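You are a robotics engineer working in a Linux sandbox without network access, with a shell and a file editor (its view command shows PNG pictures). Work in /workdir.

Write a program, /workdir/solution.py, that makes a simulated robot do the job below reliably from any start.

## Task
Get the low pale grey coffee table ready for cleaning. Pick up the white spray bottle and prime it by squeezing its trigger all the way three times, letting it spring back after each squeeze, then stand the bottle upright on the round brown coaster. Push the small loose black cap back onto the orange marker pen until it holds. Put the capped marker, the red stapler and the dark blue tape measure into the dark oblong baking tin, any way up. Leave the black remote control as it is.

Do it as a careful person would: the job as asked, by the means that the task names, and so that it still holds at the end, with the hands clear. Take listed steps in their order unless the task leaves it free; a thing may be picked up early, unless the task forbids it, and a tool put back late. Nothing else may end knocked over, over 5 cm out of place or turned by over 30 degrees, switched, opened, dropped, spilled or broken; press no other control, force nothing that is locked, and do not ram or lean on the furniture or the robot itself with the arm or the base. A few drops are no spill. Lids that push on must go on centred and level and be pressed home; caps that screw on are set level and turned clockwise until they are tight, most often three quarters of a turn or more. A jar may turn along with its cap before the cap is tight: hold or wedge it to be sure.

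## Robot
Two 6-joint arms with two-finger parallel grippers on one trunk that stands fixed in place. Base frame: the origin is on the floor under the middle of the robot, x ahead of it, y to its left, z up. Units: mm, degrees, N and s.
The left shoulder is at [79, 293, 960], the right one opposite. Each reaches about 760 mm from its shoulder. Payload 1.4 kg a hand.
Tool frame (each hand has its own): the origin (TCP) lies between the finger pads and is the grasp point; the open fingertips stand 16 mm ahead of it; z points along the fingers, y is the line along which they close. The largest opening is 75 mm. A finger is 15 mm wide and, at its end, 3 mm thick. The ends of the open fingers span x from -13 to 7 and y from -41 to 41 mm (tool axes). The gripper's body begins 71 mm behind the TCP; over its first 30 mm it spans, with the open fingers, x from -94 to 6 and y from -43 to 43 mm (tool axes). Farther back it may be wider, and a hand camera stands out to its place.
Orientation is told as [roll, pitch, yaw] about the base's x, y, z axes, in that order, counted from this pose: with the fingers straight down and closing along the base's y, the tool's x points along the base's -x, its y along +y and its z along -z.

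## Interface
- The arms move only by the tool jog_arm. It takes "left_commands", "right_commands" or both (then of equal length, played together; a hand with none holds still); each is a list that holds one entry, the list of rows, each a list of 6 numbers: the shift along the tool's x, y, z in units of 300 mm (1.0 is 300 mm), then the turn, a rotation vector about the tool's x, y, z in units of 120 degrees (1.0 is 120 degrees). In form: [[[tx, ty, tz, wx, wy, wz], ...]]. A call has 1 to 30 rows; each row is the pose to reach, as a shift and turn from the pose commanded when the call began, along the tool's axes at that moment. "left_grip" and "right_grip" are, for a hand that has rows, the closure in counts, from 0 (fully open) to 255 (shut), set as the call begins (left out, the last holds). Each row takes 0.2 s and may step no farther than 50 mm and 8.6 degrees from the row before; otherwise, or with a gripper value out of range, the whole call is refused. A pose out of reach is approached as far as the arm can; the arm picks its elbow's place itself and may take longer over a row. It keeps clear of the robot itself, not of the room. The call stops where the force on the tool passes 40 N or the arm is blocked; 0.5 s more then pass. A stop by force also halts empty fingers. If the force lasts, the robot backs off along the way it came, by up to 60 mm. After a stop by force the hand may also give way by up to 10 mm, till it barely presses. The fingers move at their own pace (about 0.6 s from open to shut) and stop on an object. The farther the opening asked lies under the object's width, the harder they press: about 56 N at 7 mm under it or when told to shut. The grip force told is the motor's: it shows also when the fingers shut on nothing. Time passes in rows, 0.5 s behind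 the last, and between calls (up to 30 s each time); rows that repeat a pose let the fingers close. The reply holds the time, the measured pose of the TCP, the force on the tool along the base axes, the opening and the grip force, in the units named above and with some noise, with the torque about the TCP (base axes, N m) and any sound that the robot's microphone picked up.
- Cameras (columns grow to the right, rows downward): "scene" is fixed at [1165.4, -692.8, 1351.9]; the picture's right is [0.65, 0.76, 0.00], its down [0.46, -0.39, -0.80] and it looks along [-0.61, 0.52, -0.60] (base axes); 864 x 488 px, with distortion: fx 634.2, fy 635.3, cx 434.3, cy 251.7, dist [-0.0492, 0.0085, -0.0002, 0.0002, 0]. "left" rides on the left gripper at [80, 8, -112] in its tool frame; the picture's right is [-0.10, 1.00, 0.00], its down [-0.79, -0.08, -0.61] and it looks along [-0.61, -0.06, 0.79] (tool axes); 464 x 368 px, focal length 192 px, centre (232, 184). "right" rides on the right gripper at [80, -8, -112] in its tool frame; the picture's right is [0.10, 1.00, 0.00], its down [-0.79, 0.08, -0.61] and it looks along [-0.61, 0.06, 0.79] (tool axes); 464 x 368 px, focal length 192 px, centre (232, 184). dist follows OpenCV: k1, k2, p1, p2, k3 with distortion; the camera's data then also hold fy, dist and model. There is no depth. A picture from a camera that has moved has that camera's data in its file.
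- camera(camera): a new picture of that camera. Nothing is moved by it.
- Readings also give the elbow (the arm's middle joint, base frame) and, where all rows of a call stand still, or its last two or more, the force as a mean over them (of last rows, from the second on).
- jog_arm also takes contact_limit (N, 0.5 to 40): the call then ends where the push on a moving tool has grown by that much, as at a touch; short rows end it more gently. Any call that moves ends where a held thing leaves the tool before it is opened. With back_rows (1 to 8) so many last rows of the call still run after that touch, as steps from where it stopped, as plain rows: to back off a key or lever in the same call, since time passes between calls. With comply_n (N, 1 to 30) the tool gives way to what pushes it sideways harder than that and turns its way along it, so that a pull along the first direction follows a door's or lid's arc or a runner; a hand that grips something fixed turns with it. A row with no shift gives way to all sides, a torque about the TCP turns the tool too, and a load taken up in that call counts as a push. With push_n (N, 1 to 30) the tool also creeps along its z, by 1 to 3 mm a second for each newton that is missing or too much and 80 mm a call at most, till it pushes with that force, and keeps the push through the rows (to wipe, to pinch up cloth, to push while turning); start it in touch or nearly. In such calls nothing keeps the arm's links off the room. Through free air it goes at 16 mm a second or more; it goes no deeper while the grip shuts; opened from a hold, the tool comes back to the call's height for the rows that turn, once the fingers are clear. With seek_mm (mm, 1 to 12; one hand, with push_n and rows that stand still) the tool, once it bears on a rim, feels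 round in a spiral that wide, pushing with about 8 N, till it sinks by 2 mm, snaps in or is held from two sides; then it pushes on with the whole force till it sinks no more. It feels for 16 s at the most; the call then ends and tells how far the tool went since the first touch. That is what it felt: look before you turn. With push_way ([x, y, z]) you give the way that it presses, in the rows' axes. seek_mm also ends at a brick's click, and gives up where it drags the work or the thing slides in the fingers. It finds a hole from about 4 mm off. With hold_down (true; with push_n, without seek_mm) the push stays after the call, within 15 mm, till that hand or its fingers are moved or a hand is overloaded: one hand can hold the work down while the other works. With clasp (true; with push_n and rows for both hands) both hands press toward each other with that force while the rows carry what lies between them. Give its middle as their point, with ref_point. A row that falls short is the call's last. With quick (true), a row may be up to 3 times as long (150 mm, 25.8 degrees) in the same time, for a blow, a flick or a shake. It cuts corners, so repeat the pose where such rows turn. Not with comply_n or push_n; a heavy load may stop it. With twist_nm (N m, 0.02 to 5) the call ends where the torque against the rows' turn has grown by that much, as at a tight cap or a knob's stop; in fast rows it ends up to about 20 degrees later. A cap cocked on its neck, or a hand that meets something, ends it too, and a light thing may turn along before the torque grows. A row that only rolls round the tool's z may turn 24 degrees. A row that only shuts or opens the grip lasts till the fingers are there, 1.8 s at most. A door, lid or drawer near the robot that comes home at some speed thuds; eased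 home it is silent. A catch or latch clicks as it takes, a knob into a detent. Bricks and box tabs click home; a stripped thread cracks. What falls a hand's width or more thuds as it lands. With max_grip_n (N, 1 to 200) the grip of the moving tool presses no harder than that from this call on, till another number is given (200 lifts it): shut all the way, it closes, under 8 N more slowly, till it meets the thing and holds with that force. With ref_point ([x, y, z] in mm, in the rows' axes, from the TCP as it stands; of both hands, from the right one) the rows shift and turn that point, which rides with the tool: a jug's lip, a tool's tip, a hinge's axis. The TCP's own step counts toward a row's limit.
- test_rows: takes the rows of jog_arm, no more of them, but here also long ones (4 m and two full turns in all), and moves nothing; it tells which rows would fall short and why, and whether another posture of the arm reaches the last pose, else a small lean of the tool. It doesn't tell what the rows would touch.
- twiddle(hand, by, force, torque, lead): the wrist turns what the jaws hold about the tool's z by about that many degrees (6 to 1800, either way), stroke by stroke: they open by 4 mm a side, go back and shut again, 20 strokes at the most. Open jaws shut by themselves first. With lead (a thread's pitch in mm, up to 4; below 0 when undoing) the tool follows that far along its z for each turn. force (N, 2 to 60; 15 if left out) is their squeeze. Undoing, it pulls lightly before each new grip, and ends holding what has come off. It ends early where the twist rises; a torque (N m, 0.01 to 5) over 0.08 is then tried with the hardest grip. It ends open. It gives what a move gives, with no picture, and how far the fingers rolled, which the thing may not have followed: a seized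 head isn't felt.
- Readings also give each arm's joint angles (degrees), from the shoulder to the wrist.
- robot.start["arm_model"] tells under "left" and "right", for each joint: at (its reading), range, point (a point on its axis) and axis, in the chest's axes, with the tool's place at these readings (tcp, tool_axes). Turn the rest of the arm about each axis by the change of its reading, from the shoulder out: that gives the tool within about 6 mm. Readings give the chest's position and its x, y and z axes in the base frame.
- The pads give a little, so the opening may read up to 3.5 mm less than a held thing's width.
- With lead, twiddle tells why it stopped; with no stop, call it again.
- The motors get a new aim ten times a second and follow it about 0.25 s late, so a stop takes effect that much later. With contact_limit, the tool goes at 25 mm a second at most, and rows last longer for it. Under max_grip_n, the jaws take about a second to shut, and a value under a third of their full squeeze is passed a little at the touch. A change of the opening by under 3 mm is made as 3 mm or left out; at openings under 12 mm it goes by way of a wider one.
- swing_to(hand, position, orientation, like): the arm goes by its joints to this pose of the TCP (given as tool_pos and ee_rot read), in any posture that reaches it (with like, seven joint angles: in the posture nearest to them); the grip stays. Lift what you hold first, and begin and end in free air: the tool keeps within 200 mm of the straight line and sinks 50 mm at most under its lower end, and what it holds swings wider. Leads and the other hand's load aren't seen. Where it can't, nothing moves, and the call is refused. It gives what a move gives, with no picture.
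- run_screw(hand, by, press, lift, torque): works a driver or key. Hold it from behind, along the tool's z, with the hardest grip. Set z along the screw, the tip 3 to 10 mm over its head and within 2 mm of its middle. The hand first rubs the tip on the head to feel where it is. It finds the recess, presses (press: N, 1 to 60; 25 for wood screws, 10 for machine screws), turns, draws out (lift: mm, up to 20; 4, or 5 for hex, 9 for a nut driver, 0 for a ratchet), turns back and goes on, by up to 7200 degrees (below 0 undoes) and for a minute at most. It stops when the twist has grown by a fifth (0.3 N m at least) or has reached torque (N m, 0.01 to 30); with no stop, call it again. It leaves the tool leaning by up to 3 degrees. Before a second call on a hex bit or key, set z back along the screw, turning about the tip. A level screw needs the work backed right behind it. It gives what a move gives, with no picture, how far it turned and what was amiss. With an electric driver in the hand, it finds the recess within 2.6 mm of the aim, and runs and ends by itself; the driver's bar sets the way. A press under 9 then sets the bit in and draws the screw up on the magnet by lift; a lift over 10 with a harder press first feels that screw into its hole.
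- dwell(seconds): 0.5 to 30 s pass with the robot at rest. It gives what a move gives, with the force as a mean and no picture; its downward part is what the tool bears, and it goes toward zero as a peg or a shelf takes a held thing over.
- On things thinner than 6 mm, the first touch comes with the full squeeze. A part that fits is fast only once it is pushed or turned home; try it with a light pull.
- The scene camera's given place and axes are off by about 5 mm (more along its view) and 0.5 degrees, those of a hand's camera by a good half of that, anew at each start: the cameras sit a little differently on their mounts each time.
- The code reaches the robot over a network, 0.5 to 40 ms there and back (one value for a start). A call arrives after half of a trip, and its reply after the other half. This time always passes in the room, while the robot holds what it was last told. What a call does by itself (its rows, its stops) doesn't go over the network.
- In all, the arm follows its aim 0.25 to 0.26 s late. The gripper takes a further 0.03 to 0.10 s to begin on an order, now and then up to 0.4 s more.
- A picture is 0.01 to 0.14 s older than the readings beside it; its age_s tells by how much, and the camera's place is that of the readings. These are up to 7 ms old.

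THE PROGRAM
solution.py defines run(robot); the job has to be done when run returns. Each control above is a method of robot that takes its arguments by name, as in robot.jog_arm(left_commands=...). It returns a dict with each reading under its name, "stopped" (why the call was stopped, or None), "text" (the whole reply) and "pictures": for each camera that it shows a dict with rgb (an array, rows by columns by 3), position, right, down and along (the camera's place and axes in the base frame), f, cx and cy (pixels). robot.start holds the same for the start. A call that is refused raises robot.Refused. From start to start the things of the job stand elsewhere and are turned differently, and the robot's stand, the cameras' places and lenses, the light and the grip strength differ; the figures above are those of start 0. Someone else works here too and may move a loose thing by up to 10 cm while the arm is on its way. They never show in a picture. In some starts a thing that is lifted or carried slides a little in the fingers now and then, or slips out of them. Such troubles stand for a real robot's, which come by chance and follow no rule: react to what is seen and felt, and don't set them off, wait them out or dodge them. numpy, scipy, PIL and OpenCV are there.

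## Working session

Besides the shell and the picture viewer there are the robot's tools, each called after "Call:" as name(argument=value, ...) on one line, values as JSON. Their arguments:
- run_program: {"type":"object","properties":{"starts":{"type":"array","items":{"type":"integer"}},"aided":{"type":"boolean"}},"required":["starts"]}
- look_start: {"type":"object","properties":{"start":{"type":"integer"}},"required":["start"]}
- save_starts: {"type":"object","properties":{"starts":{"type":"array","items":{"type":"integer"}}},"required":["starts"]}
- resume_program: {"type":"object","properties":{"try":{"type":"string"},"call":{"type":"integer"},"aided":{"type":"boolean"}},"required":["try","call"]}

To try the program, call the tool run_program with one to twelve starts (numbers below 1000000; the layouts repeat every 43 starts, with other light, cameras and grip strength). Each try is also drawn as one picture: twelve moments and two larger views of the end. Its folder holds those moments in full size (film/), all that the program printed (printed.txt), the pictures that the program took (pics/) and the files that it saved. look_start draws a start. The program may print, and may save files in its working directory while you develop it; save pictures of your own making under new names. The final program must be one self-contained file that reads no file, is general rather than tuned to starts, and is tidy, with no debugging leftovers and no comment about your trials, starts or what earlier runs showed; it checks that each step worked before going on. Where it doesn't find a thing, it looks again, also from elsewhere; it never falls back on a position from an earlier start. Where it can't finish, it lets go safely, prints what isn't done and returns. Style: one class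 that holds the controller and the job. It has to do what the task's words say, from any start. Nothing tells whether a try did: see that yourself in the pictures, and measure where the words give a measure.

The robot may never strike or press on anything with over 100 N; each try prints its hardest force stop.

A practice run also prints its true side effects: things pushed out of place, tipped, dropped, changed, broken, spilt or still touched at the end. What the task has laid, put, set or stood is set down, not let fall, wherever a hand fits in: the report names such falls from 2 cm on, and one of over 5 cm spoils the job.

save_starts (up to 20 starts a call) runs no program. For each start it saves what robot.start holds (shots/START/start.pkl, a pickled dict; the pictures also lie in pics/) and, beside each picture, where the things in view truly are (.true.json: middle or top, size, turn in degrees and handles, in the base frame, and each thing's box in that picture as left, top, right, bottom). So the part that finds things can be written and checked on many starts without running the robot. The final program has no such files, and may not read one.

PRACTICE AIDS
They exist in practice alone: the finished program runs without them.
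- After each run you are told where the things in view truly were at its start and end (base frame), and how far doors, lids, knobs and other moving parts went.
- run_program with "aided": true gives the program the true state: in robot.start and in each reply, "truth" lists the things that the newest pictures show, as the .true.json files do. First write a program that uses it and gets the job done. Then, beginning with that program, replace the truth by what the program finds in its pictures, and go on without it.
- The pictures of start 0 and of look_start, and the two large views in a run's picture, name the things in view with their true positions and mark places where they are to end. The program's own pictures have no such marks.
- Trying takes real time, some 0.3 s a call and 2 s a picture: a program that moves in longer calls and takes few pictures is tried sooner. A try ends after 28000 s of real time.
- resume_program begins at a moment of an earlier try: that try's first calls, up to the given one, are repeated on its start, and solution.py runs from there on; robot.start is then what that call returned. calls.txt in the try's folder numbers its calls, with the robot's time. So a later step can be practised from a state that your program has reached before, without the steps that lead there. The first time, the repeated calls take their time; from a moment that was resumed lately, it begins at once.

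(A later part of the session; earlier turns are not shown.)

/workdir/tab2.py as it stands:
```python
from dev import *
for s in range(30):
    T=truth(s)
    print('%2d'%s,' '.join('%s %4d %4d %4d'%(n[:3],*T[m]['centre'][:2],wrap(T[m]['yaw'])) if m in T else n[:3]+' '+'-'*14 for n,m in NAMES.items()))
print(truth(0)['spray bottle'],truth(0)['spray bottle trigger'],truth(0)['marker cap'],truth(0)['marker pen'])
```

```bash
cd /workdir && cat src/f_*.py src/g_*.py
```

```text
    # Moving the arms.

    def readings_for(self, hand, poses):
        """The joint readings at which a tool is truly at one or many poses."""
        return joints_for(hand, inverse(self.trunk()) @ poses) - self.bias(hand)

    def solve(self, hand, pose, excess=0):
        """The joint readings for a pose; None if it is out of reach."""
        joints = self.readings_for(hand, pose)
        return joints if np.all((LOWEST - excess <= joints) & (joints <= HIGHEST + excess)) else None

    def solids(self, name, pose=None):
        pose = self.pose(name) if pose is None else pose
        return placed(pose, TIN_WALLS if name == "tin" else SHAPES[name])

    def obstacles(self, *without):
        """The trunk, and the arms and things but for those named and what they hold."""
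        parts = list(TRUNK)
        for hand in SIDE.keys() - without:
            parts += arm_shape(self.links(hand), self.opening(hand))
        for name, thing in self.things.items():
            if name not in without and thing.holder not in without:
                parts += self.solids(name)
        for name, pose in self.packed.items():
            parts += self.solids(name, self.pose("tin") @ pose)
        return parts

    def load(self, hand):
        """The parts that a hand carries, in its own axes."""
        return [part for name, thing in self.things.items() if thing.holder == hand
                for part in self.solids(name, thing.pose)]

    def room(self, hand, joints, opening, obstacles, load=(), credit=8):
        """How far an arm and its load stay from the obstacles and the table.

        Fingers and load may go down to the table; they count as higher by a credit.
        """
        links = self.links(hand, joints)
        arm, load = arm_shape(links, opening)[1:], placed(links[6], load)
        heights = np.array([part.points[:, 2].min() - TABLE for part in arm + load])
        heights[len(arm) - 6:] += credit
        return min(gap(arm + load, obstacles), heights.min())

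    def send(self, commands, **options):
        """Plays lists of commanded poses, one for each moving hand; returns any stop."""
        rows = {}
        for hand, poses in commands.items():
            back = inverse(self.arms[hand].command)
            twists = np.array([to_twist(back @ pose) for pose in poses])
            rows[hand + "_commands"] = [np.c_[twists[:, 3:] / 300, twists[:, :3] / 120].tolist()]
        if max(np.abs(row).max() for row in rows.values()) > 0.03:
            verdict = self.robot.test_rows(**rows)["text"]
            if "would fall short" in verdict:
                LOG(verdict[:600])  #DEV
                raise RuntimeError("the arm can't follow its path")
        self.note(self.robot.jog_arm(**rows, **options))
        stopped = self.reply["stopped"] or ("out of reach" in self.reply["text"] and "out of reach")
        for hand, poses in commands.items():
            arm = self.arms[hand]
            arm.command = tool_reading(self.reply, hand) if stopped else poses[-1]
            arm.adrift = arm.adrift or bool(stopped)
        if stopped: LOG('STOP', stopped, [l for l in self.reply['text'].split('\n') if 'reach' in l])  #DEV
        self.check_holds()
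        return stopped

    def drive(self, hand, path, pace, **options):
        """Takes an arm along a path of joint readings, pace mm a row; returns any stop.

        The command leads the path by the joints' friction, by the load and by
        the sag that was left after the last move.
        """
        arm, aims = self.arms[hand], []
        for before, joints in zip(path, path[1:]):
            arm.way = np.where(abs(joints - before) > 0.08, np.sign(joints - before), arm.way)
            links = self.links(hand, joints)
            bearing = yielding(links, links[6, :3, 3], WEIGHTS.get(arm.held, 0) * Z)
            aims.append(joints + arm.sag + bearing + FRICTION * arm.way)
        poses = paced([arm.command] + [tool_at(hand, aim) for aim in aims], pace)
        poses.append(poses[-1])
        turned = sum(angle for _, angle in map(apart, poses, poses[1:]))
        for chunk in np.array_split(poses, int(max(len(poses) / 30.5, turned / 130)) + 1):
            stopped = self.send({hand: chunk}, **options)
            if stopped:
                arm.way = np.zeros(6)
                return stopped
        print(json.dumps([hand,arm.held,*[x.tolist() for x in (path[0],path[-1],aims[-1],self.joints(hand),arm.way,yielding(links, links[6, :3, 3], Z))],self.reply['t']]),file=open('drive.txt','a'))  #DEV
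        arm.sag = np.clip(arm.sag + path[-1] - self.joints(hand), -MOST_SAG, MOST_SAG)
        return None

    def line(self, hand, goal, pace=20, **options):
        """Takes a tool straight to a pose; returns any stop."""
        path = [self.solve(hand, pose, 3) for pose in between(self.tool(hand), goal, 10)]
        if any(joints is None for joints in path):
            raise RuntimeError("a pose is out of reach")
        return self.drive(hand, [self.joints(hand)] + path, pace, **options)

    def glide(self, hand, goal, pace=20, within=np.inf):
        """Takes a tool straight through free air, and corrects it till it is near enough."""
        for _ in range(4):
            if self.line(hand, goal, pace):
                raise RuntimeError("the arm met something")
            distance, angle = apart(self.tool(hand), goal)
            LOG('glide', hand, round(distance,1), round(angle,1))  #DEV
            if distance < within and angle < within / 2:
                break

    def route(self, hand, goal):
        """A path of joint readings that keeps clear of everything."""
        start, obstacles, load = self.joints(hand), self.obstacles(hand), self.load(hand)

        def room(joints):
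            upright = self.arms[hand].held != "bottle" or self.stays_level(hand, joints)
            return self.room(hand, joints, self.opening(hand), obstacles, load) if upright else -99

        ends = [(joints, room(joints)) for joints in (start, goal)]

        @functools.cache
        def is_free(i, j):
            a, b, along = stops[i], stops[j], 10
            while along < travel(a, b):
                joints = a + (b - a) * along / travel(a, b)
                spare = room(joints) - min(
                    28, *(free - 3 + 0.2 * travel(end, joints) for end, free in ends))
                if spare < 0:
                    return False
                along += 8 + spare
            return True

        raised = [self.solve(hand, shift(z=up) @ self.links(hand, end)[6])
                  for end in (start, goal) for up in (40, 90, 160)]
        stops = [start, goal] + [joints for joints in raised if joints is not None]
        for centre in [start, goal, (start + goal) / 2, parked(hand)] * 8:
            stops.append(np.clip(centre + self.random.normal([0, -15, 5, 0, 0, 0], 18), LOWEST, HIGHEST))
        if self.arms[hand].held == "bottle":
            stops[2:] += [shares @ [start, goal] for shares in np.array([[0.5, 0.5], [0.7, 0.3], [0.3, 0.7]])]
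            stops[2:] = [joints for joints in (self.levelled(hand, stop) for stop in stops[2:]) if joints is not None]
        ways = [(0, *via, 1) for count in range(3)
                for via in itertools.permutations(range(2, len(stops)), count)]
        for way in sorted(ways, key=lambda way: sum(
                travel(stops[i], stops[j]) + 25 for i, j in zip(way, way[1:]))):
            if all(map(is_free, way, way[1:])):
                return [start] + [joints for i, j in zip(way, way[1:]) for joints in np.linspace(
                    stops[i], stops[j], int(travel(stops[i], stops[j]) / 15) + 2)[1:]]
        raise RuntimeError("no free path")

    def stays_level(self, hand, joints):
        """Whether a hand at these joint readings leans much as it does now."""
        return self.links(hand, joints)[6][2, :3] @ self.tool(hand)[2, :3] > np.cos(20 * RAD)

    def levelled(self, hand, joints):
        """Joint readings near given ones at which the held thing is upright."""
        pose, grip = self.links(hand, joints)[6], self.hold(hand).pose
        thing = pose @ inverse(grip)
        upright = turn(Z, heading(thing[:2, 0])) @ grip
        return self.solve(hand, shift(*pose[:3, 3] - upright[:3, 3]) @ upright)

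    def move(self, hand, goal):
        """Takes an arm through free air to a pose, or to given joint readings."""
        arm = self.arms[hand]
        goal = self.solve(hand, goal, 2) if goal.ndim == 2 else goal
        if goal is None:
            raise RuntimeError("a pose is out of reach")
        if arm.adrift and self.room(hand, self.joints(hand), self.opening(hand),
                                    self.obstacles(hand), self.load(hand)) > 20:
            self.anchor(hand)
        if self.drive(hand, self.route(hand, goal), 28 if arm.held else 42):
            raise RuntimeError("the arm met something")

    def anchor(self, hand):
        """Makes the robot's commanded pose, vague after a stop, the one on record."""
        arm = self.arms[hand]
        angles = Rotation.from_matrix((arm.command @ FINGERS_DOWN)[:3, :3]).as_euler("xyz", degrees=True)
        try:
            self.note(self.robot.swing_to(
                hand=hand, position=arm.command[:3, 3].tolist(), orientation=angles.tolist(),
                like=list(self.reply[hand + "_joint angles"])))
            arm.adrift = False
        except self.robot.Refused as refusal:
            LOG('anchor refused', refusal)  #DEV
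            arm.adrift = True

    def park(self, hand):
        if travel(self.joints(hand), parked(hand)) > 60:
            self.move(hand, parked(hand))

    def set_grip(self, hand, opening, **options):
        counts = int(np.clip(round(255 * (1 - opening / 75)), 0, 255))
        self.send({hand: [self.arms[hand].command] * 2}, **{hand + "_grip": counts}, **options)

    def wait(self, seconds):
        self.note(self.robot.dwell(seconds=seconds))
        self.check_holds()

    def check_holds(self):
        """Raises if a thing has left the fingers; it is then sought under the hand."""
        for hand, arm in self.arms.items():
            if arm.held and self.opening(hand) < arm.width - 5:
                name = arm.held
                self.let_go(hand, 60)
                raise RuntimeError(f"the {name} slipped from the fingers")

    def let_go(self, hand, doubt):
        """Notes that what a hand held now rests on the table."""
        arm = self.arms[hand]
        pose = settled(arm.held, self.pose(arm.held))
        self.register(arm.held, pose, on_table(pose, doubt, doubt))
        arm.held, arm.sag = None, np.zeros(6)

    # Looking.

    def picture(self, camera):
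        return make_view(camera, self.robot.camera(camera=camera)["pictures"][camera])

    def look(self, camera):
        """Takes a picture and returns the names of the things seen in it."""
        view = self.picture(camera)
        seen = self.study(view)
        SHOW(self, view)  #DEV
        return seen

    def survey(self):
        """Looks over the table with all cameras, to find the things and the robot's errors."""
        for hand in SIDE:
            self.anchor(hand)
            self.set_grip(hand, 75)
            self.glide(hand, shift(z=max(10, 830 - self.tool(hand)[2, 3])) @ self.tool(hand), 40)
            self.park(hand)
        shots = [(self.reply, self.picture("scene"))]
        for hand, side in SIDE.items():
            for x, y, yaw, tilt, roll in SURVEY:
                self.move(hand, aimed((x, y * side, 820), yaw * side, tilt, roll * side))
                shots.append((self.reply, self.picture(hand)))
            self.park(hand)
        SAVE('shots', shots)  #DEV
        self.digest(shots)
        self.field = ConvexHull([self.pose(name)[:2, 3] for name in self.things]).equations

    def find(self, name):
        """Looks for a thing that has gone, from more and more places."""
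        raise RuntimeError(f"the {name} can't be found")

    def digest(self, shots):
        """Goes over the survey's pictures three times, each time from better guesses."""
        now = self.reply
        for wanted in (PLAIN_THINGS, PLAIN_THINGS + FAINT_THINGS, ()):
            self.spread += 0.1 * self.prior
            for name, thing in self.things.items():
                self.register(name, thing.pose, on_table(thing.pose, 8, 3))
            for reply, view in shots:
                self.note(reply)
                if view.camera in SIDE:
                    self.match_fingers(view)
                self.study(view)
                for name in wanted:
                    if name not in self.things and (name in PLAIN_THINGS or "tin" in self.things):
                        self.seek(view, name, np.inf)
                if not wanted: SHOW(self, view)  #DEV
            LOG('sightings', {n: t.sightings for n, t in self.things.items()})  #DEV
            self.things = {name: thing for name, thing in self.things.items() if thing.sightings > 1}
        self.note(now)

    # Planning. A purpose is a function that tells what it costs to do a step with
    # a hand and a grip, after checking so many ways of doing it against the
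    # obstacles (with 0, by reach alone). What can't be done costs infinitely much.

    def reach(self, hand, poses):
        """What it costs an arm to work at each of some poses, and to draw back or rise from it."""
        poses = np.reshape(poses, (-1, 4, 4))
        return sum(strain(self.readings_for(hand, near)) for near in (
            poses, poses @ shift(z=-STAND_OFF), shift(z=25) @ poses)) * 0.7

    def crowding(self, hand, pose, opening, obstacles, load=()):
        """What it costs to work at a pose as near to the obstacles as it is."""
        room = self.room(hand, self.readings_for(hand, pose), opening, obstacles, load, 16)
        if room > 0:
            back = self.readings_for(hand, pose @ shift(z=-STAND_OFF))
            room = min(room, self.room(hand, back, opening, obstacles, (), 16))
        return 4 * ramp(room, 16, 0) ** 2 if room > 0 else np.inf

    def taker(self, name, rest, purpose):
        """A function that finds the best way (cost, hand, grip) to take a thing at a pose."""
        obstacles, known = self.obstacles(name, *SIDE), {}

        def serves(hand, grip, most):
            key = hand, grip.pose.tobytes(), most
            if key not in known:
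                known[key] = purpose(hand, grip, most)
            return known[key]

        def best(pose, most=400):
            def judge(hand, grip):
                swept = [] if np.allclose(grip.pose, grip.entry) else self.solids(name, inverse(grip.pose))
                cost = self.crowding(hand, pose @ grip.entry, grip.opening, obstacles, swept)
                return cost + serves(hand, grip, 20) - serves(hand, grip, 0) if cost < np.inf else cost

            return cheapest([(cost + grip.cost + serves(hand, grip, 0), hand, grip)
                             for hand, arm in self.arms.items() if arm.held in (None, name)
                             for cost, grip in zip(self.reach(hand, pose @ entries), grips(name, rest))
                             if cost < np.inf], judge, most)

        entries = np.reshape([grip.entry for grip in grips(name, rest)], (-1, 4, 4))
        return best

    def lays(self, hand, grip, name, costs, poses, most, *onto):
        """The cheapest of some poses to lay a thing at: the cost and the pose."""
        costs = costs + self.reach(hand, poses @ grip.pose)
        obstacles = most and self.obstacles(name, *SIDE, *onto)
        load = most and self.solids(name, inverse(grip.pose))
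        return cheapest(zip(costs, poses), lambda pose: self.crowding(
            hand, pose @ grip.pose, grip.width + RELEASE, obstacles, load), most, most // 5 + 1)[:2]

    def spots(self, name):
        """Free places on the table, among the things that were first found there."""
        others = self.obstacles(name, *SIDE)
        grid = box(np.arange(200, 720, 30), np.arange(-480, 481, 30), (0,))
        grid = grid[(grid[:, :2] @ self.field[:, :2].T + self.field[:, 2]).max(axis=1) < 10]
        poses = [shift(*place) @ turn(Z, yaw) @ RESTS[name][0]
                 for place in grid for yaw in range(0, 1 if name == "cap" else 360, 20)]
        poses = [poses[i] for i in self.random.permutation(len(poses))[:1200]]
        return np.array([pose for pose in poses if gap(self.solids(name, pose), others, 25) >= 25])

    def waypoint(self, hand, name, purpose):
        """Where to lay a held thing so that a hand can take it for a purpose, or
        failing that, well within reach."""
        grip, here = self.hold(hand), self.pose(name)[:2, 3]
        taker, spots = self.taker(name, 0, purpose), self.spots(name)
        costs = self.reach(hand, spots @ grip.pose) + np.linalg.norm(spots[:, :2, 3] - here, axis=1) / 200
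        costs = [cost + taker(pose, 0)[0] if cost < np.inf else cost for cost, pose in zip(costs, spots)]
        cost, pose = cheapest(zip(costs, spots), lambda pose: (
            taker(pose, 20)[0] + self.lays(hand, grip, name, 0, pose[None], 1)[0]), 100)[:2]
        if cost == np.inf:
            costs = np.linalg.norm(spots[:, :2, 3] - MIDDLE, axis=1) / 40
            cost, pose = self.lays(hand, grip, name, costs, spots, 60)
        if cost == np.inf:
            raise RuntimeError(f"no free place for the {name}")
        return pose

    # Taking and laying down.

    def hold(self, hand):
        """The grip that a hand has on its load."""
        arm = self.arms[hand]
        return Grip(inverse(self.things[arm.held].pose), None, arm.width, 0, 0)

    def loosen(self, name):
        """Allows for a thing's having moved on the table, or slid in the fingers."""
        thing = self.things[name]
        if thing.holder:
            rates = lever(np.eye(4), thing.pose)
            self.register(name, thing.pose, rates * SLIDING**2 @ rates.T, thing.holder)
        else:
            self.register(name, settled(name, thing.pose), on_table(settled(name, thing.pose), 10, 5))

    def confirm(self, camera, name):
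        """Looks at a thing; raises unless it is about where it was taken to be."""
        before = self.pose(name)
        if name not in self.look(camera):
            self.look("scene")
        if self.things[name].lost:
            self.find(name)
            raise RuntimeError(f"the {name} was not where it had been")
        distance, angle = apart(before, self.pose(name))
        if distance > 25 or angle > 15:
            raise RuntimeError(f"the {name} has been moved")

    def take(self, name, hand, grip):
        self.park(OTHER[hand])
        self.set_grip(hand, grip.opening)
        self.move(hand, self.pose(name) @ grip.entry @ shift(z=-STAND_OFF))
        self.loosen(name)
        self.confirm(hand, name)
        self.glide(hand, self.pose(name) @ grip.entry @ shift(z=-38), 12, 3)
        self.confirm(hand, name)
        self.glide(hand, self.pose(name) @ grip.entry @ shift(z=-18), 8, 1.5)
        self.line(hand, self.pose(name) @ grip.entry, 5)
        held = inverse(self.tool(hand)) @ self.pose(name) @ grip.entry @ inverse(grip.pose)
        LOG('take', name, hand, 'off', to_twist(held @ grip.pose), 'grip', to_twist(grip.pose).round())  #DEV
        if apart(held, inverse(grip.pose))[0] > 7:
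            raise RuntimeError(f"the fingers didn't get round the {name}")
        self.things[name].handled = True
        self.set_grip(hand, 0)
        LOG('width', self.opening(hand), grip.width, self.reply[hand+'_grip_force'])  #DEV
        if abs(self.opening(hand) + 1 - grip.width) > 5:
            self.set_grip(hand, grip.opening)
            raise RuntimeError(f"the fingers missed the {name}")
        held = shift(y=-held[1, 3]) @ held
        self.register(name, held, np.zeros((6, 6)), hand)
        self.loosen(name)
        self.arms[hand].held, self.arms[hand].width = name, self.opening(hand)
        self.glide(hand, shift(z=25) @ self.tool(hand), 8, 10)
        self.look(hand)

    def lay(self, hand, target, base=None):
        """Sets a held thing down at a pose, which is given in the axes of a base if there is one."""
        arm, name = self.arms[hand], self.arms[hand].held

        def above(height):
            frame = self.pose(base) if base else np.eye(4)
            return shift(z=height) @ frame @ target @ inverse(self.things[name].pose)

        self.park(OTHER[hand])
        self.move(hand, above(85 if base == "tin" else 25))
        self.loosen(name)
        before = above(0)
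        self.look("scene")
        self.look(hand)
        if base and self.things[base].lost:
            self.find(base)
        if apart(before, above(0))[0] > 25:
            raise RuntimeError(f"the {base or name} has moved")
        self.glide(hand, above(12), 10, 3)
        self.line(hand, above(-4), 4)
        LOG('lay', name, hand, 'off', to_twist(inverse(above(0)) @ self.tool(hand)))  #DEV
        if self.tool(hand)[2, 3] > above(18)[2, 3]:
            raise RuntimeError(f"the {name} met something on its way down")
        arm.sag = np.zeros(6)
        self.send({hand: [tool_reading(self.reply, hand)] * 2})
        self.let_go(hand, 6)
        self.set_grip(hand, arm.width + RELEASE)
        self.glide(hand, self.tool(hand) @ shift(z=-STAND_OFF), 12)

    def ready(self, name, purpose):
        """Shifts a thing on the table till a hand can take it for a purpose; returns hand and grip."""
        for _ in range(4):
            holder = self.things[name].holder
            if holder:
                self.lay(holder, self.waypoint(holder, name, purpose))
                self.look(holder)
            pose = self.pose(name)
            rest = way_of_resting(name, pose)
            cost, *choice = self.taker(name, rest, purpose)(pose)
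            LOG('ready', name, round(cost,2))  #DEV
            if cost < np.inf:
                return choice
            cost, *choice = self.taker(name, rest, lambda *_: 0)(pose)
            if cost == np.inf:
                break
            self.take(name, *choice)
        raise RuntimeError(f"no way to get hold of the {name}")

    def fetch(self, name, purpose):
        """Gets a thing into a hand in a way that serves a purpose; returns the hand."""
        holder = self.things[name].holder
        if not holder or purpose(holder, self.hold(holder), 60) == np.inf:
            self.take(name, *self.ready(name, purpose))
        return self.things[name].holder
```

```bash
cd /workdir && cat src/h_*.py src/j_*.py src/k_*.py x3.py hooks.py devtools.py off.py ed.py lg.sh ovs.py
```

```text
    # The bottle: one hand holds its head, the other pinches trigger and collar.

    def on_coaster(self, hand, grip, most):
        """The cost and the pose of standing the bottle on the coaster."""
        return self.lays(hand, grip, "bottle", 0, self.pose("coaster") @ shift(z=6) @ YAWS, most, "coaster")

    def plan_squeeze(self, hand):
        """Where to hold the bottle, and the other hand's pose in the bottle's axes."""
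        other, grip = OTHER[hand], self.hold(hand)
        obstacles, here = self.obstacles("bottle", *SIDE), self.pose("bottle")[:3, 3]
        poses = np.concatenate([shift(*place) @ YAWS for place in box(
            range(330, 640, 30), range(-180, 181, 30), (TABLE + 50, TABLE + 105))])
        costs = self.reach(hand, poses @ grip.pose) + np.linalg.norm((poses[:, :3, 3] - here) * [1, 1, 3], axis=1) / 300

        def crowding(pose, pinch):
            links = self.links(hand, self.readings_for(hand, pose @ grip.pose))
            if gap(self.solids("bottle", pose), obstacles) < 25:
                return np.inf
            return (self.crowding(hand, pose @ grip.pose, grip.width, obstacles)
                    + self.crowding(other, pose @ pinch, 75, obstacles + arm_shape(links, grip.width)))

        cost, pose, pinch = cheapest(
            [(cost, pose, pinch) for pinch in PINCHES
             for cost, pose in zip(costs + self.reach(other, poses @ pinch), poses) if cost < np.inf],
            crowding, 600)
        LOG('squeeze plan', round(cost,2), pose is not None and pose[:3,3])  #DEV
        if cost == np.inf:
            raise RuntimeError("no place to work the trigger")
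        return pose, pinch

    def prime_bottle(self):
        hand = self.fetch("bottle", lambda *way: self.on_coaster(*way)[0])
        other, (pose, pinch) = OTHER[hand], self.plan_squeeze(hand)
        self.park(other)
        self.set_grip(other, 75)
        self.move(hand, pose @ self.hold(hand).pose)
        self.loosen("bottle")
        self.look("scene")
        self.move(other, self.pose("bottle") @ pinch @ shift(z=-STAND_OFF))
        for back in (35, 0):
            self.confirm(other, "bottle")
            self.glide(other, self.pose("bottle") @ pinch @ shift(z=-back), 8, 2)
        self.look(other)  #DEV
        while self.squeezes < 3:
            self.set_grip(other, 0)
            self.wait(0.6)
            closed = self.opening(other)
            LOG('squeezed', closed)  #DEV
            self.look(other)  #DEV
            self.set_grip(other, 75)
            self.wait(0.8)
            if abs(closed - SQUEEZED) > 5:
                raise RuntimeError("the trigger didn't go all the way")
            self.squeezes += 1
        self.glide(other, self.tool(other) @ shift(z=-STAND_OFF), 12)

    def stand_bottle(self):
        hand = self.fetch("bottle", lambda *way: self.on_coaster(*way)[0])
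        self.park(OTHER[hand])
        self.loosen("bottle")
        self.look("scene")
        cost, pose = self.on_coaster(hand, self.hold(hand), 60)
        if cost == np.inf:
            raise RuntimeError("the coaster is out of reach")
        self.lay(hand, inverse(self.pose("coaster")) @ pose, "coaster")
        self.look(hand)

    # The tin.

    def in_tin(self, name, corner, hand, grip, most):
        """The cost and the pose of laying a thing in its slot of the tin."""
        costs, poses = berths(name, corner)
        return self.lays(hand, grip, name, costs, self.pose("tin") @ poses, most)

    def choose_corner(self):
        """The mirror image of the slots that the hands serve best."""
        def cost(name, corner):
            def purpose(*way):
                return self.in_tin(name, corner, *way)[0]

            easiest = min(grip.cost + purpose(hand, grip, 0) for hand in SIDE
                          for grip in grips(name, 0) if grip.opening == grip.width + 28)
            if name not in self.things: return easiest  #DEV
            holder = self.things[name].holder
            direct = (purpose(holder, self.hold(holder), 0) if holder
                      else self.taker(name, 0, purpose)(self.pose(name), 0)[0])
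            return min(direct, easiest + 3, 30)

        corners = list(itertools.product((1, -1), repeat=2))
        costs = [[cost(name, corner) for name in SLOTS] for corner in corners]
        LOG('corners', np.round(costs,1).tolist())  #DEV
        return corners[np.sum(costs, axis=1).argmin()]

    def stow(self, name):
        self.corner = self.corner or self.choose_corner()
        hand = self.fetch(name, lambda *way: self.in_tin(name, self.corner, *way)[0])
        cost, pose = self.in_tin(name, self.corner, hand, self.hold(hand), 60)
        if cost == np.inf:
            raise RuntimeError("the tin is out of reach")
        self.lay(hand, inverse(self.pose("tin")) @ pose, "tin")
        self.look(hand)  #DEV
        self.packed[name] = inverse(self.pose("tin")) @ self.pose(name)
        del self.things[name]

    # The job.

    def withdraw(self):
        """Draws the hands back from whatever they were at."""
        for hand, arm in self.arms.items():
            obstacles, load = self.obstacles(hand), self.load(hand)
            if self.room(hand, self.joints(hand), self.opening(hand), obstacles, load) < 20:
                goal = shift(z=40) @ self.tool(hand) if arm.held else self.tool(hand) @ shift(z=-STAND_OFF)
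                self.line(hand, goal, 10)

    def attempt(self, step):
        """Does a step, looking about and starting it anew after any mishap."""
        for tries in range(ATTEMPTS):
            try:
                if tries:
                    self.withdraw()
                    self.look("scene")
                step()
                return True
            except (RuntimeError, self.robot.Refused) as trouble:
                print("Trying again:", trouble)
                LOG('TROUBLE', trouble, traceback.extract_tb(trouble.__traceback__)[1:] and [(f.name,f.lineno) for f in traceback.extract_tb(trouble.__traceback__)[1:]])  #DEV
        return False
def run(robot):
    j=Job(robot);j.survey()
    r=[j.attempt(s) for s in (j.prime_bottle,j.stand_bottle,lambda:j.stow('stapler'),lambda:j.stow('tape'))]
    for h in SIDE: j.attempt(lambda:j.park(h))
    print(r)
import pickle,json,os,sys,time,traceback,copy
_log=[];_n=[0];JOB=[None];_state=[None]
def LOG(*a):
    j=JOB[0]
    with open('log.txt','a') as f: print('%6.1f'%(j.reply['t'] if j else 0),*a,file=f)
def SAVE(n,o):
    pickle.dump([(r,{k:(v.astype(np.uint8) if k=='rgb' else v) for k,v in vars(w).items() if k in('camera',)},w.raw) for r,w in o] if n=='shots' else o,open(n+'.pkl','wb'))
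def STATE(j): return copy.deepcopy({k:v for k,v in vars(j).items() if k not in('robot',)}|{'reply':{k:v for k,v in j.reply.items() if k!='pictures'}})
def SHOW(j,view,tag=''):
    _n[0]+=1;os.makedirs('ov',exist_ok=True);cv2.imwrite('ov/%03d.jpg'%_n[0],overlay(j,view,'%d t=%.0f %s %s'%(_n[0],j.reply['t'],view.camera,tag)));LOG('PIC',_n[0],view.camera)
    pickle.dump((_state[0],view.camera,{**view.raw,'rgb':cv2.imencode('.png',view.raw['rgb'])[1]}),open('ov/%03d.pkl'%_n[0],'wb'))
    tr={t['name']:t for t in view.truth or []}
    if tr: LOG('truth',{m:(tr[m]['centre'],tr[m].get('yaw'),tr[m].get('tilt')) for n,m in NAMES.items() if m in tr and n in j.things and j.things[n].holder})
def install():
    np.set_printoptions(precision=2,suppress=True,linewidth=200,legacy='1.25')
    init=Job.__init__;study=Job.study
    def init2(s,robot): init(s,robot);JOB[0]=s
    Job.__init__=init2
    def study2(s,view,*a,**k): _state[0]=STATE(s);return study(s,view,*a,**k)
    Job.study=study2
    def picture(s,camera):
        r=s.robot.camera(camera=camera);v=make_view(camera,r['pictures'][camera]);v.raw=r['pictures'][camera];v.truth=r.get('truth');return v
    Job.picture=picture
NAMES={'bottle':'spray bottle','coaster':'coaster','pen':'marker pen','cap':'marker cap','tin':'loaf tin','stapler':'stapler','tape':'tape measure','remote':'remote control'}
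def truth(s):
    T={}
    for c in ['left','right','scene']:
        for t in json.load(open(f'/workdir/shots/{s}/pics/000_{c}.true.json'))['things']: T[t['name']]=t
    return T
def true_pose(n,t):
    c=t['centre']
    if n=='pen': return shift(*c)@turn(Z,t['yaw'])@turn(X,90)
    if n=='cap': return shift(*c[:2],467.5)
    return shift(c[0],c[1],452)@turn(Z,t['yaw'])
def true_poses(s):
    T=truth(s);return {n:true_pose(n,T[m]) for n,m in NAMES.items() if m in T}
def draw(im,view,shape,seen,k=1,col=(0,255,0),off=(0,0)):
    for p in shape:
        c=carry(seen,p.points)
        if c[:,2].min()>5:
            h=cv2.convexHull(((project(view,c)-off+.5)*k-.5).astype(np.float32));cv2.polylines(im,[np.rint(np.clip(h,-9999,9999)*16).astype(np.int32)],True,col,1,cv2.LINE_AA,4)
def perr(n,A,B):
    d=np.linalg.norm(A[:2,3]-B[:2,3]);k=2 if n=='pen' else 0;a=wrap(heading(A[:2,k])-heading(B[:2,k]))
    if n in('tin','remote'): a=(a+90)%180-90
    if n in('cap','coaster'): a=0
    return d,a
def overlay(j,view,text='',names=None,k=2):
    k=k if view.camera in SIDE else max(1,k//2);rgb=view.raw['rgb'] if view.camera in SIDE else view.rgb.astype(np.uint8)
    im=cv2.resize(rgb[:300 if view.camera in SIDE else 999,:,::-1].copy(),None,fx=k,fy=k,interpolation=cv2.INTER_CUBIC);back=inverse(j.eye(view.camera))
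    for n in j.things if names is None else names: draw(im,view,[p for p in SHAPES[n] if p.colour or n!='bottle' or names is None],back@j.pose(n),k)
    for h in SIDE: draw(im,view,placed(j.tool(h),fingers(j.opening(h)))[::3],back,k,(0,200,255))
    cv2.putText(im,text,(5,im.shape[0]-8),0,.7,(0,255,255),2);return im
from dev import *
class Fake:
    Refused=KeyError
    def __init__(s,n): s.start=pickle.load(open(f'/workdir/shots/{n}/start.pkl','rb'))
def setjoints(j,hand,q):
    s=-SIDE[hand];j.reply=dict(j.reply);j.reply[hand+'_joint angles']=[s*q[0],q[1],0,q[2],q[3],s*q[4]+90,s*q[5]]
def world(n):
    j=Job(Fake(n));T=true_poses(n)
    for k,p in T.items(): j.register(k,settled(k,p),on_table(p,1,1))
    for h in SIDE: setjoints(j,h,parked(h))
    j.field=ConvexHull([p[:2,3] for p in T.values()]).equations
    return j
def load(run,n):
    st,cam,raw=pickle.load(open(glob.glob(f'/workdir/runs/{run}*')[0]+'/ov/%03d.pkl'%n,'rb'));raw['rgb']=cv2.imdecode(raw['rgb'],1)
    j=Job.__new__(Job);j.__dict__.update(st);v=make_view(cam,raw);v.raw=raw;return j,v
def shots(run):
    d=glob.glob(f'/workdir/runs/{run}*')[0];S=[]
    for r,c,raw in pickle.load(open(d+'/shots.pkl','rb')):
        v=make_view(c['camera'],raw);v.raw=raw;S.append((r,v))
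    n=int(d.split('start')[-1]);return n,Job(Fake(n)),S
from sheet import sheet
def sub(f,a,b):
    f='/workdir/src/'+f;s=open(f).read();assert s.count(a)==1,(f,s.count(a),a);open(f,'w').write(s.replace(a,b))
def cut(f,a,z,b):
    """replace from a up to (not including) z"""
    f='/workdir/src/'+f;s=open(f).read();assert s.count(a)==1,(f,s.count(a),a);i=s.index(a);k=len(s) if z is None else s.index(z,i+1);open(f,'w').write(s[:i]+b+s[k:])
#!/bin/bash
# lg.sh run [grep pattern]
grep -vE " (match|seek) " /workdir/runs/$1*/log.txt | grep -E "${2:-.}" | cut -c1-${3:-200}
import sys,glob,cv2,numpy as np
# usage: ovs.py run ids... [-k scale] [-c cols]
a=sys.argv[1:];k=0.6;c=3
if '-k' in a: i=a.index('-k');k=float(a[i+1]);del a[i:i+2]
if '-c' in a: i=a.index('-c');c=int(a[i+1]);del a[i:i+2]
d=glob.glob(f'runs/{a[0]}*')[0] if not a[0].startswith('/') else a[0]
ids=[]
for s in a[1:]:
    if '-' in s: x,y=s.split('-');ids+=range(int(x),int(y)+1)
    else: ids.append(int(s))
ims=[cv2.imread(f'{d}/ov/{i:03d}.jpg') for i in ids];ims=[i for i in ims if i is not None]
W,H=int(928*k),int(600*k);c=min(c,len(ims));S=np.zeros((H*((len(ims)+c-1)//c),W*c,3),np.uint8)
for n,im in enumerate(ims):
    im=cv2.resize(im,None,fx=k,fy=k,interpolation=cv2.INTER_AREA)[:H,:W];S[n//c*H:n//c*H+im.shape[0],n%c*W:n%c*W+im.shape[1]]=im
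cv2.imwrite('v/o.jpg',S,[1,88])
```

View /workdir/start0/pics/000_scene.png

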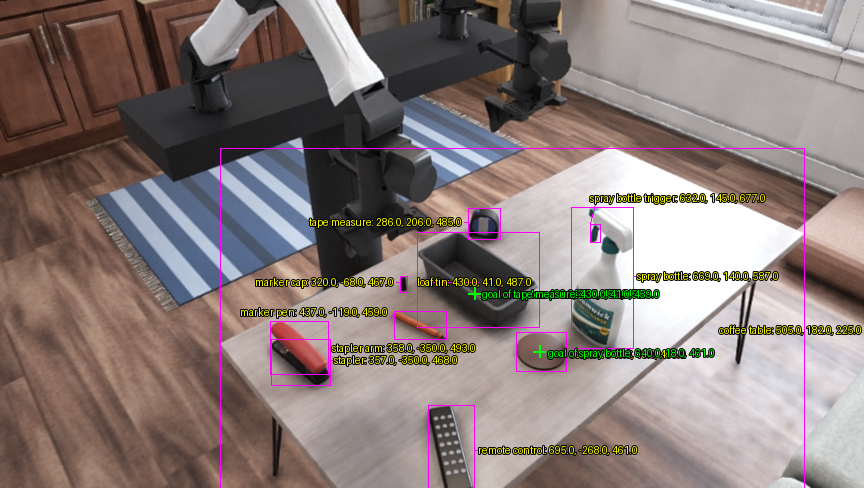

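```bash
cd /workdir && timeout 100 python tab2.py; cat dev.py; ls runs | tail -8; cat shots/0/pics/000_scene.true.json | head -c 3000
```

```text
 0 bot  669  140   -7 coa  640   18 -101 pen  437 -119  107 cap  320  -68    0 tin  430   41    0 sta  357 -350    6 tap  286  206 -143 rem  695 -268   60
 1 bot  663  106   90 coa  625  -50   42 pen  435 -101  107 cap  318  -50    0 tin  379  117  179 sta  281 -224 -130 tap  367  331  -54 rem  693 -250   60
 2 bot  596  307 -153 coa  579  104  100 pen  387   43  107 cap  270   94    0 tin  368  201  176 sta  414  -63 -145 tap  434  334   52 rem  645 -106   60
 3 bot  262  -67   24 coa  315   50 -173 pen  479  101  -73 cap  596   50 -180 tin  526 -116  -84 sta  647  227 -102 tap  403 -305   81 rem  221  250 -120
 4 bot  699  135   83 coa  635  -84  158 pen  437  -85  108 cap  320  -34    0 tin  418  147 -174 sta  474 -182 -165 tap  394  288  132 rem  695 -234   60
 5 bot  520   -4  -70 coa  511 -157  -49 pen  348 -151  107 cap  231 -100    0 tin  318   40  -91 sta  279 -274   96 tap  325  207  161 rem --------------
 6 bot  685  166   59 coa  622  -32  -72 pen  437  -57  107 cap  320   -6    0 tin  421  215  161 sta  275 -228   70 tap  345  390   12 rem --------------
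 7 bot  646  237  -16 coa  658   10 -165 pen  441  -51  107 cap  324    0    0 tin  423  123   16 sta  285 -254  134 tap  481  317   42 rem --------------
 8 bot  653  146  -34 coa  654  -38   98 pen  387  -76  108 cap  270  -25    0 tin  352   84 -179 sta  350 -280  -76 tap  435  299  -13 rem  645 -225   60
 9 bot  629  199  -30 coa  655    0  -89 pen  438   -1  107 cap  321   50    0 tin  415  161  -11 sta  307 -213   -9 tap  368  317   91 rem --------------
10 bot  567  146   56 coa  651  -26   26 pen  387  -79  107 cap  270  -28    0 tin  358  156  -73 sta  342 -325   84 tap  345  351  -22 rem  645 -228   60
11 bot  572    9   64 coa  600 -134   -1 pen  348 -151  108 cap  231 -100    0 tin  301   12  169 sta  313 -308   -5 tap  397  210   90 rem  606 -300   60
12 bot  603  213   34 coa  667   97  105 pen  531  -55  153 cap  412 -101   45 tin  313   37  -18 sta  567 -218 -116 tap  386  245   45 rem --------------
13 bot  303 -130  -32 coa  283  118   99 pen  485  101  -73 cap  602   50 -180 tin  528  -77    6 sta  552  264    6 tap  498 -317   67 rem  227  250 -120
14 bot  652  -66  -41 coa  626 -243  -93 pen  437 -234  107 cap  320 -183    0 tin  380  -63    0 sta  370 -499   90 tap  369   68  -83 rem --------------
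15 bot  586   78  141 coa  550  -85   57 pen  397 -101  107 cap  280  -50    0 tin  355  138  153 sta  371 -247   56 tap  354  313  179 rem --------------
16 bot  588  238   73 coa  599  -46  -69 pen  437  -66  107 cap  320  -15    0 tin  380  105    0 sta  387 -278  134 tap  359  243  -84 rem  695 -215   60
17 bot  653   64 -174 coa  729 -156 -101 pen  538 -151  107 cap  421 -100    0 tin  429    8 -180 sta  562 -287 -176 tap  377  124  164 rem --------------
18 bot  631  178   25 coa  653  -64    9 pen  487  -46  107 cap  370    5    0 tin  469  231   92 sta  335 -158   -3 tap  350  311  -41 rem --------------
19 bot  564  148 -141 coa  629  -45   54 pen  437  -99  107 cap  320  -48    0 tin  329   80 -167 sta  323 -326 -110 tap  311  232  -44 rem --------------
20 bot  662 -115   42 coa  673 -264  158 pen  437 -324  107 cap  320 -273    0 tin  376 -161  168 sta  281 -441  124 tap  430  -38  172 rem --------------
21 bot  633  164  -15 coa  662  -29   73 pen  417  -51  107 cap  300    0    0 tin  360  120    0 sta  391 -271  -42 tap  276  321   96 rem  675 -200   60
22 bot  649  119  142 coa  602 -133    4 pen  437 -119  108 cap  320  -68    0 tin  426   87 -156 sta  287 -232 -160 tap  442  268  133 rem --------------
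23 bot  621    6  106 coa  633 -153  102 pen  419 -151  108 cap  302 -100    0 tin  449   55  110 sta  267 -281   31 tap  277  227   65 rem  677 -300   60
24 bot  518  -91   38 coa  545 -219  175 pen  387 -276  107 cap  270 -225    0 tin  264  -60    5 sta  348 -519  111 tap  468  109  171 rem  645 -425   60
25 bot  556  -97  -92 coa  669 -154  136 pen  495 -201  107 cap  378 -150    0 tin  367   12 -164 sta  523 -444   83 tap  390  173  -74 rem  753 -350   60
26 bot  668 -209    1 coa  658 -325  164 pen  437 -338  107 cap  320 -287    0 tin  409 -138    5 sta  266 -496  175 tap  327   41  115 rem --------------
27 bot  524  101  109 coa  599  -43   71 pen  407 -101  107 cap  290  -50    0 tin  314  105   14 sta  489 -245  -60 tap  271  257   49 rem --------------
28 bot  517 -154   61 coa  615 -310 -123 pen  387 -351  107 cap  270 -300    0 tin  290 -181  -18 sta  210 -507   61 tap  376  -31  160 rem --------------
29 bot  578  273  173 coa  645   52  107 pen  437   -8  107 cap  320   43    0 tin  368  186 -178 sta  477 -167  127 tap  354  366   58 rem --------------
{'name': 'spray bottle', 'centre': [669.0, 140.0, 587.0], 'size': [111.0, 58.0, 270.0], 'yaw': -7.0, 'tilt': 0, 'foot_top_z': [452.0, 722.0], 'box': [571, 207, 633, 348]} {'name': 'spray bottle trigger', 'centre': [632.0, 145.0, 677.0], 'handles': [[625.0, 146.0, 672.0]], 'moves': 'turns', 'axis': [-0.13, -0.99, 0.0], 'pivot': [636.0, 144.0, 700.0], 'now': -0.0, 'shut_open': [0.0, 20.0], 'box': [590, 224, 600, 242]} {'name': 'marker cap', 'centre': [320.0, -68.0, 467.0], 'size': [14.0, 14.0, 31.0], 'yaw': 0.0, 'tilt': 0, 'foot_top_z': [452.0, 483.0], 'box': [400, 276, 407, 292]} {'name': 'marker pen', 'centre': [437.0, -119.0, 459.0], 'size': [14.0, 14.0, 124.0], 'yaw': 107.0, 'tilt': 90, 'foot_top_z': [452.0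, 466.0], 'box': [394, 311, 446, 339]}
import sys,pickle,json,os,glob,time
VERBOSE=[0]
def LOG(*a):
    if VERBOSE[0]: print(*a)
def SHOW(*a): pass
def SAVE(*a): pass
def source(): return ''.join(open(f).read() for f in sorted(glob.glob('/workdir/src/*.py')))
open(f'/tmp/all{os.getpid()}.py','w').write(source());exec(compile(source(),f'/tmp/all{os.getpid()}.py','exec'))
np.set_printoptions(precision=2,suppress=True,linewidth=170,legacy='1.25')
exec(open('/workdir/devtools.py').read())
010_start3
010_start5
011_start0
012_start0
013_start0
014_start0
015_start0
015_start2
{"time_s": 0.0, "things": [{"name": "spray bottle", "centre": [669.0, 140.0, 587.0], "size": [111.0, 58.0, 270.0], "yaw": -7.0, "tilt": 0, "foot_top_z": [452.0, 722.0], "box": [571, 207, 633, 348]}, {"name": "spray bottle trigger", "centre": [632.0, 145.0, 677.0], "handles": [[625.0, 146.0, 672.0]], "moves": "turns", "axis": [-0.13, -0.99, 0.0], "pivot": [636.0, 144.0, 700.0], "now": -0.0, "shut_open": [0.0, 20.0], "box": [590, 224, 600, 242]}, {"name": "coaster", "centre": [640.0, 18.0, 455.0], "size": [96.0, 96.0, 6.0], "yaw": -101.0, "tilt": 0, "foot_top_z": [452.0, 458.0], "box": [516, 332, 566, 371]}, {"name": "marker pen", "centre": [437.0, -119.0, 459.0], "size": [14.0, 14.0, 124.0], "yaw": 107.0, "tilt": 90, "foot_top_z": [452.0, 466.0], "box": [394, 311, 446, 339]}, {"name": "loaf tin", "centre": [430.0, 41.0, 487.0], "size": [250.0, 130.0, 70.0], "yaw": 0.0, "tilt": 0, "foot_top_z": [452.0, 522.0], "box": [417, 232, 539, 327]}, {"name": "stapler", "centre": [357.0, -350.0, 468.0], "size": [150.0, 38.0, 32.0], "yaw": 6.0, "tilt": 0, "foot_top_z": [452.0, 484.0], "box": [271, 339, 330, 385]}, {"name": "tape measure", "centre": [286.0, 206.0, 485.0], "size": [72.0, 32.0, 67.0], "yaw": -143.0, "tilt":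 1, "foot_top_z": [452.0, 519.0], "box": [468, 208, 500, 239]}, {"name": "stapler arm", "centre": [358.0, -350.0, 493.0], "handles": [[317.0, -354.0, 508.0]], "moves": "turns", "axis": [0.11, -0.99, 0.0], "pivot": [416.0, -343.0, 476.0], "now": -0.0, "shut_open": [0.0, 9.0], "box": [270, 321, 328, 374]}, {"name": "marker cap", "centre": [320.0, -68.0, 467.0], "size": [14.0, 14.0, 31.0], "yaw": 0.0, "tilt": 0, "foot_top_z": [452.0, 483.0], "box": [400, 276, 407, 292]}, {"name": "remote control", "centre": [695.0, -268.0, 461.0], "size": [45.0, 170.0, 18.0], "yaw": 60.0, "tilt": 0, "foot_top_z": [452.0, 470.0], "box": [428, 405, 474, 499]}, {"name": "coffee table", "centre": [505.0, 182.0, 225.0], "size": [590.0, 1260.0, 454.0], "yaw": 0.0, "tilt": 0, "foot_top_z": [-2.0, 452.0], "box": [220, 148, 804, 507]}]}
```

```bash
cd /workdir && ls runs/015_start0; head -20 runs/015_start0/calls.txt | cut -c1-200; tail -3 runs/015_start0/calls.txt | cut -c1-200; ./lg.sh 015_start0 | head -120
```

```text
calls.txt
film
film.png
log.txt
ov
pics
printed.txt
shots.pkl
solution.py
1 0.9 s swing_to
2 1.8 s jog_arm
3 1.9 s test_rows
4 3.2 s jog_arm
5 3.2 s test_rows
6 5.8 s jog_arm
7 6.5 s swing_to
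8 7.5 s jog_arm
9 7.5 s test_rows
10 9.1 s jog_arm
11 9.1 s test_rows
12 11.4 s jog_arm
13 11.5 s camera
14 11.6 s test_rows
15 13.5 s jog_arm
16 13.6 s camera
17 13.6 s test_rows
18 15.4 s jog_arm
19 15.4 s camera
20 15.5 s test_rows
223 226.8 s camera
224 227.0 s test_rows
225 231.1 s jog_arm
   3.2 glide left 1.1 0.2
   9.1 glide right 2.6 0.3
  31.5 sightings {'bottle': 3, 'stapler': 6, 'pen': 9, 'coaster': 5, 'tin': 9}
  31.5 sightings {'bottle': 6, 'stapler': 6, 'pen': 8, 'coaster': 7, 'tin': 9, 'tape': 4, 'cap': 3, 'remote': 7}
  11.4 PIC 1 scene
  13.5 PIC 2 left
  15.4 PIC 3 left
  17.2 PIC 4 left
  19.7 PIC 5 left
  25.3 PIC 6 right
  27.2 PIC 7 right
  29.0 PIC 8 right
  31.5 PIC 9 right
  31.5 sightings {'bottle': 7, 'stapler': 6, 'pen': 9, 'coaster': 7, 'tin': 9, 'tape': 4, 'cap': 1, 'remote': 2}
  35.1 ready bottle 0.44
  44.2 PIC 10 left
  46.1 glide left 1.2 0.2
  46.1 PIC 11 left
  47.8 glide left 1.8 0.4
  48.9 glide left 1.8 0.2
  50.3 glide left 1.7 0.1
  51.4 glide left 4.1 0.5
  52.9 STOP stopped in row 4 (left hand): the force on the tool changed by as much as was asked; the commanded pose now lies on the row's line, as far along as the tool got []
  52.9 take bottle left off [ 0.01  0.13  0.2  -0.67 -0.53 14.58] grip [  0. 140.   0.   0.   0. 254.]
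  52.9 TROUBLE the fingers didn't get round the bottle [('prime_bottle', 1360), ('fetch', 1326), ('take', 1260)]
  55.4 PIC 12 scene
  55.4 ready bottle 0.44
  58.5 PIC 13 left
  60.3 glide left 1.2 0.3
  60.3 PIC 14 left
  62.0 glide left 2.2 0.4
  63.1 glide left 0.8 0.1
  64.8 STOP stopped in row 6 (left hand): the force on the tool changed by as much as was asked; the commanded pose now lies on the row's line, as far along as the tool got []
  64.8 take bottle left off [ 0.15 -0.2   0.29 -3.32 -0.52  2.26] grip [  0. 140.   0.   0.   0. 254.]
  66.1 width 23.9 25 56.1
  67.9 glide left 23.8 2.2
  67.9 PIC 15 left
  67.9 squeeze plan 1.76 [ 480. -120.  502.]
  74.5 PIC 16 scene
  78.8 PIC 17 right
  81.2 glide right 1.8 0.8
  81.2 PIC 18 right
  81.2 right hand would fall short: row 5, 6, 7 (row 5: the arm would meet the other arm; short by 6.0 mm and 0.0 degrees; no clear posture reaches the last pose from here; it does with the tool turne
  81.2 TROUBLE the arm can't follow its path [('prime_bottle', 1370), ('glide', 983), ('line', 978), ('drive', 966), ('send', 942)]
  86.3 PIC 19 scene
  86.3 squeeze plan 0.6 [ 390. -180.  502.]
  94.2 PIC 20 scene
  98.4 PIC 21 right
 100.7 glide right 3.1 0.5
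 101.8 glide right 2.4 0.4
 103.0 glide right 2.8 0.4
 104.1 glide right 3.5 0.4
 104.1 PIC 22 right
 106.2 glide right 2.5 0.4
 107.3 glide right 2.5 0.7
 108.5 glide right 1.4 0.3
 108.5 PIC 23 right
 111.4 squeezed 49.7
 111.4 PIC 24 right
 116.3 squeezed 49.7
 116.3 PIC 25 right
 121.8 squeezed 50.2
 121.8 PIC 26 right
 126.8 glide right 2.4 0.5
 130.8 PIC 27 scene
 135.7 PIC 28 scene
 135.7 PIC 29 left
 137.5 glide left 7.8 1.2
 138.9 glide left 7.6 0.7
 140.0 glide left 5.4 0.6
 141.2 glide left 8.0 0.7
 142.7 STOP stopped in row 5 (left hand): the force on the tool changed by as much as was asked; the commanded pose now lies on the row's line, as far along as the tool got []
 142.7 lay bottle left off [-0.1   1.25 -0.05  1.94  0.45 -2.93]
 147.2 glide left 3.3 0.6
 147.2 PIC 30 left
 147.2 corners [[0.0, 0.1, 0.2], [0.0, 0.1, 0.2], [0.1, 0.4, 0.0], [0.0, 0.3, 0.0]]
 147.2 ready stapler 2.09
 158.7 PIC 31 right
 160.8 glide right 1.6 0.5
 160.8 PIC 32 right
 162.5 glide right 1.9 0.4
 163.6 glide right 1.4 0.2
 165.4 take stapler right off [-0.3   0.03 -0.    0.88 -0.27  0.23] grip [  0. 150.   0.   0.   0.  44.]
 166.7 width 35.1 35.5 56.5
 168.7 glide right 11.1 1.9
 168.7 PIC 33 right
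 175.6 PIC 34 scene
 175.6 PIC 35 right
 178.5 glide right 3.9 0.6
 179.6 glide right 2.5 0.4
 181.0 STOP stopped in row 4 (right hand): the force on the tool changed by as much as was asked; the commanded pose now lies on the row's line, as far along as the tool got []
 181.0 lay stapler right off [ 0.22  0.39 -0.11  2.25 -0.16 -3.77]
 185.4 glide right 3.2 0.5
 185.4 PIC 36 right
 185.4 ready tape 4.43
 195.8 PIC 37 left
 195.8 TROUBLE the tape can't be found [('<lambda>', 1508), ('stow', 1424), ('fetch', 1326), ('take', 1252), ('confirm', 1241), ('find', 1123)]
 195.8 PIC 38 scene
 195.8 ready tape 4.43
 198.8 PIC 39 left
 200.7 glide left 1.6 0.4
 200.7 PIC 40 left
 202.3 glide left 1.0 0.3
 204.1 take tape left off [ 0.14 -0.36  0.1   0.12  0.26  0.13] grip [  0. 160.   0. -14.   0.  44.]
 205.4 width 31.7 31 56.1
 207.2 glide left 3.9 0.7
 207.2 PIC 41 left
 214.1 PIC 42 scene
 214.1 PIC 43 left
 216.7 glide left 4.1 0.8
 218.1 glide left 4.4 0.8
 219.4 glide left 3.1 0.6
 220.6 glide left 2.0 0.2
 222.4 lay tape left off [-0.16 -0.42  0.44 -3.1   2.58  2.48]
 226.8 glide left 4.2 0.5
 226.8 PIC 44 left
```

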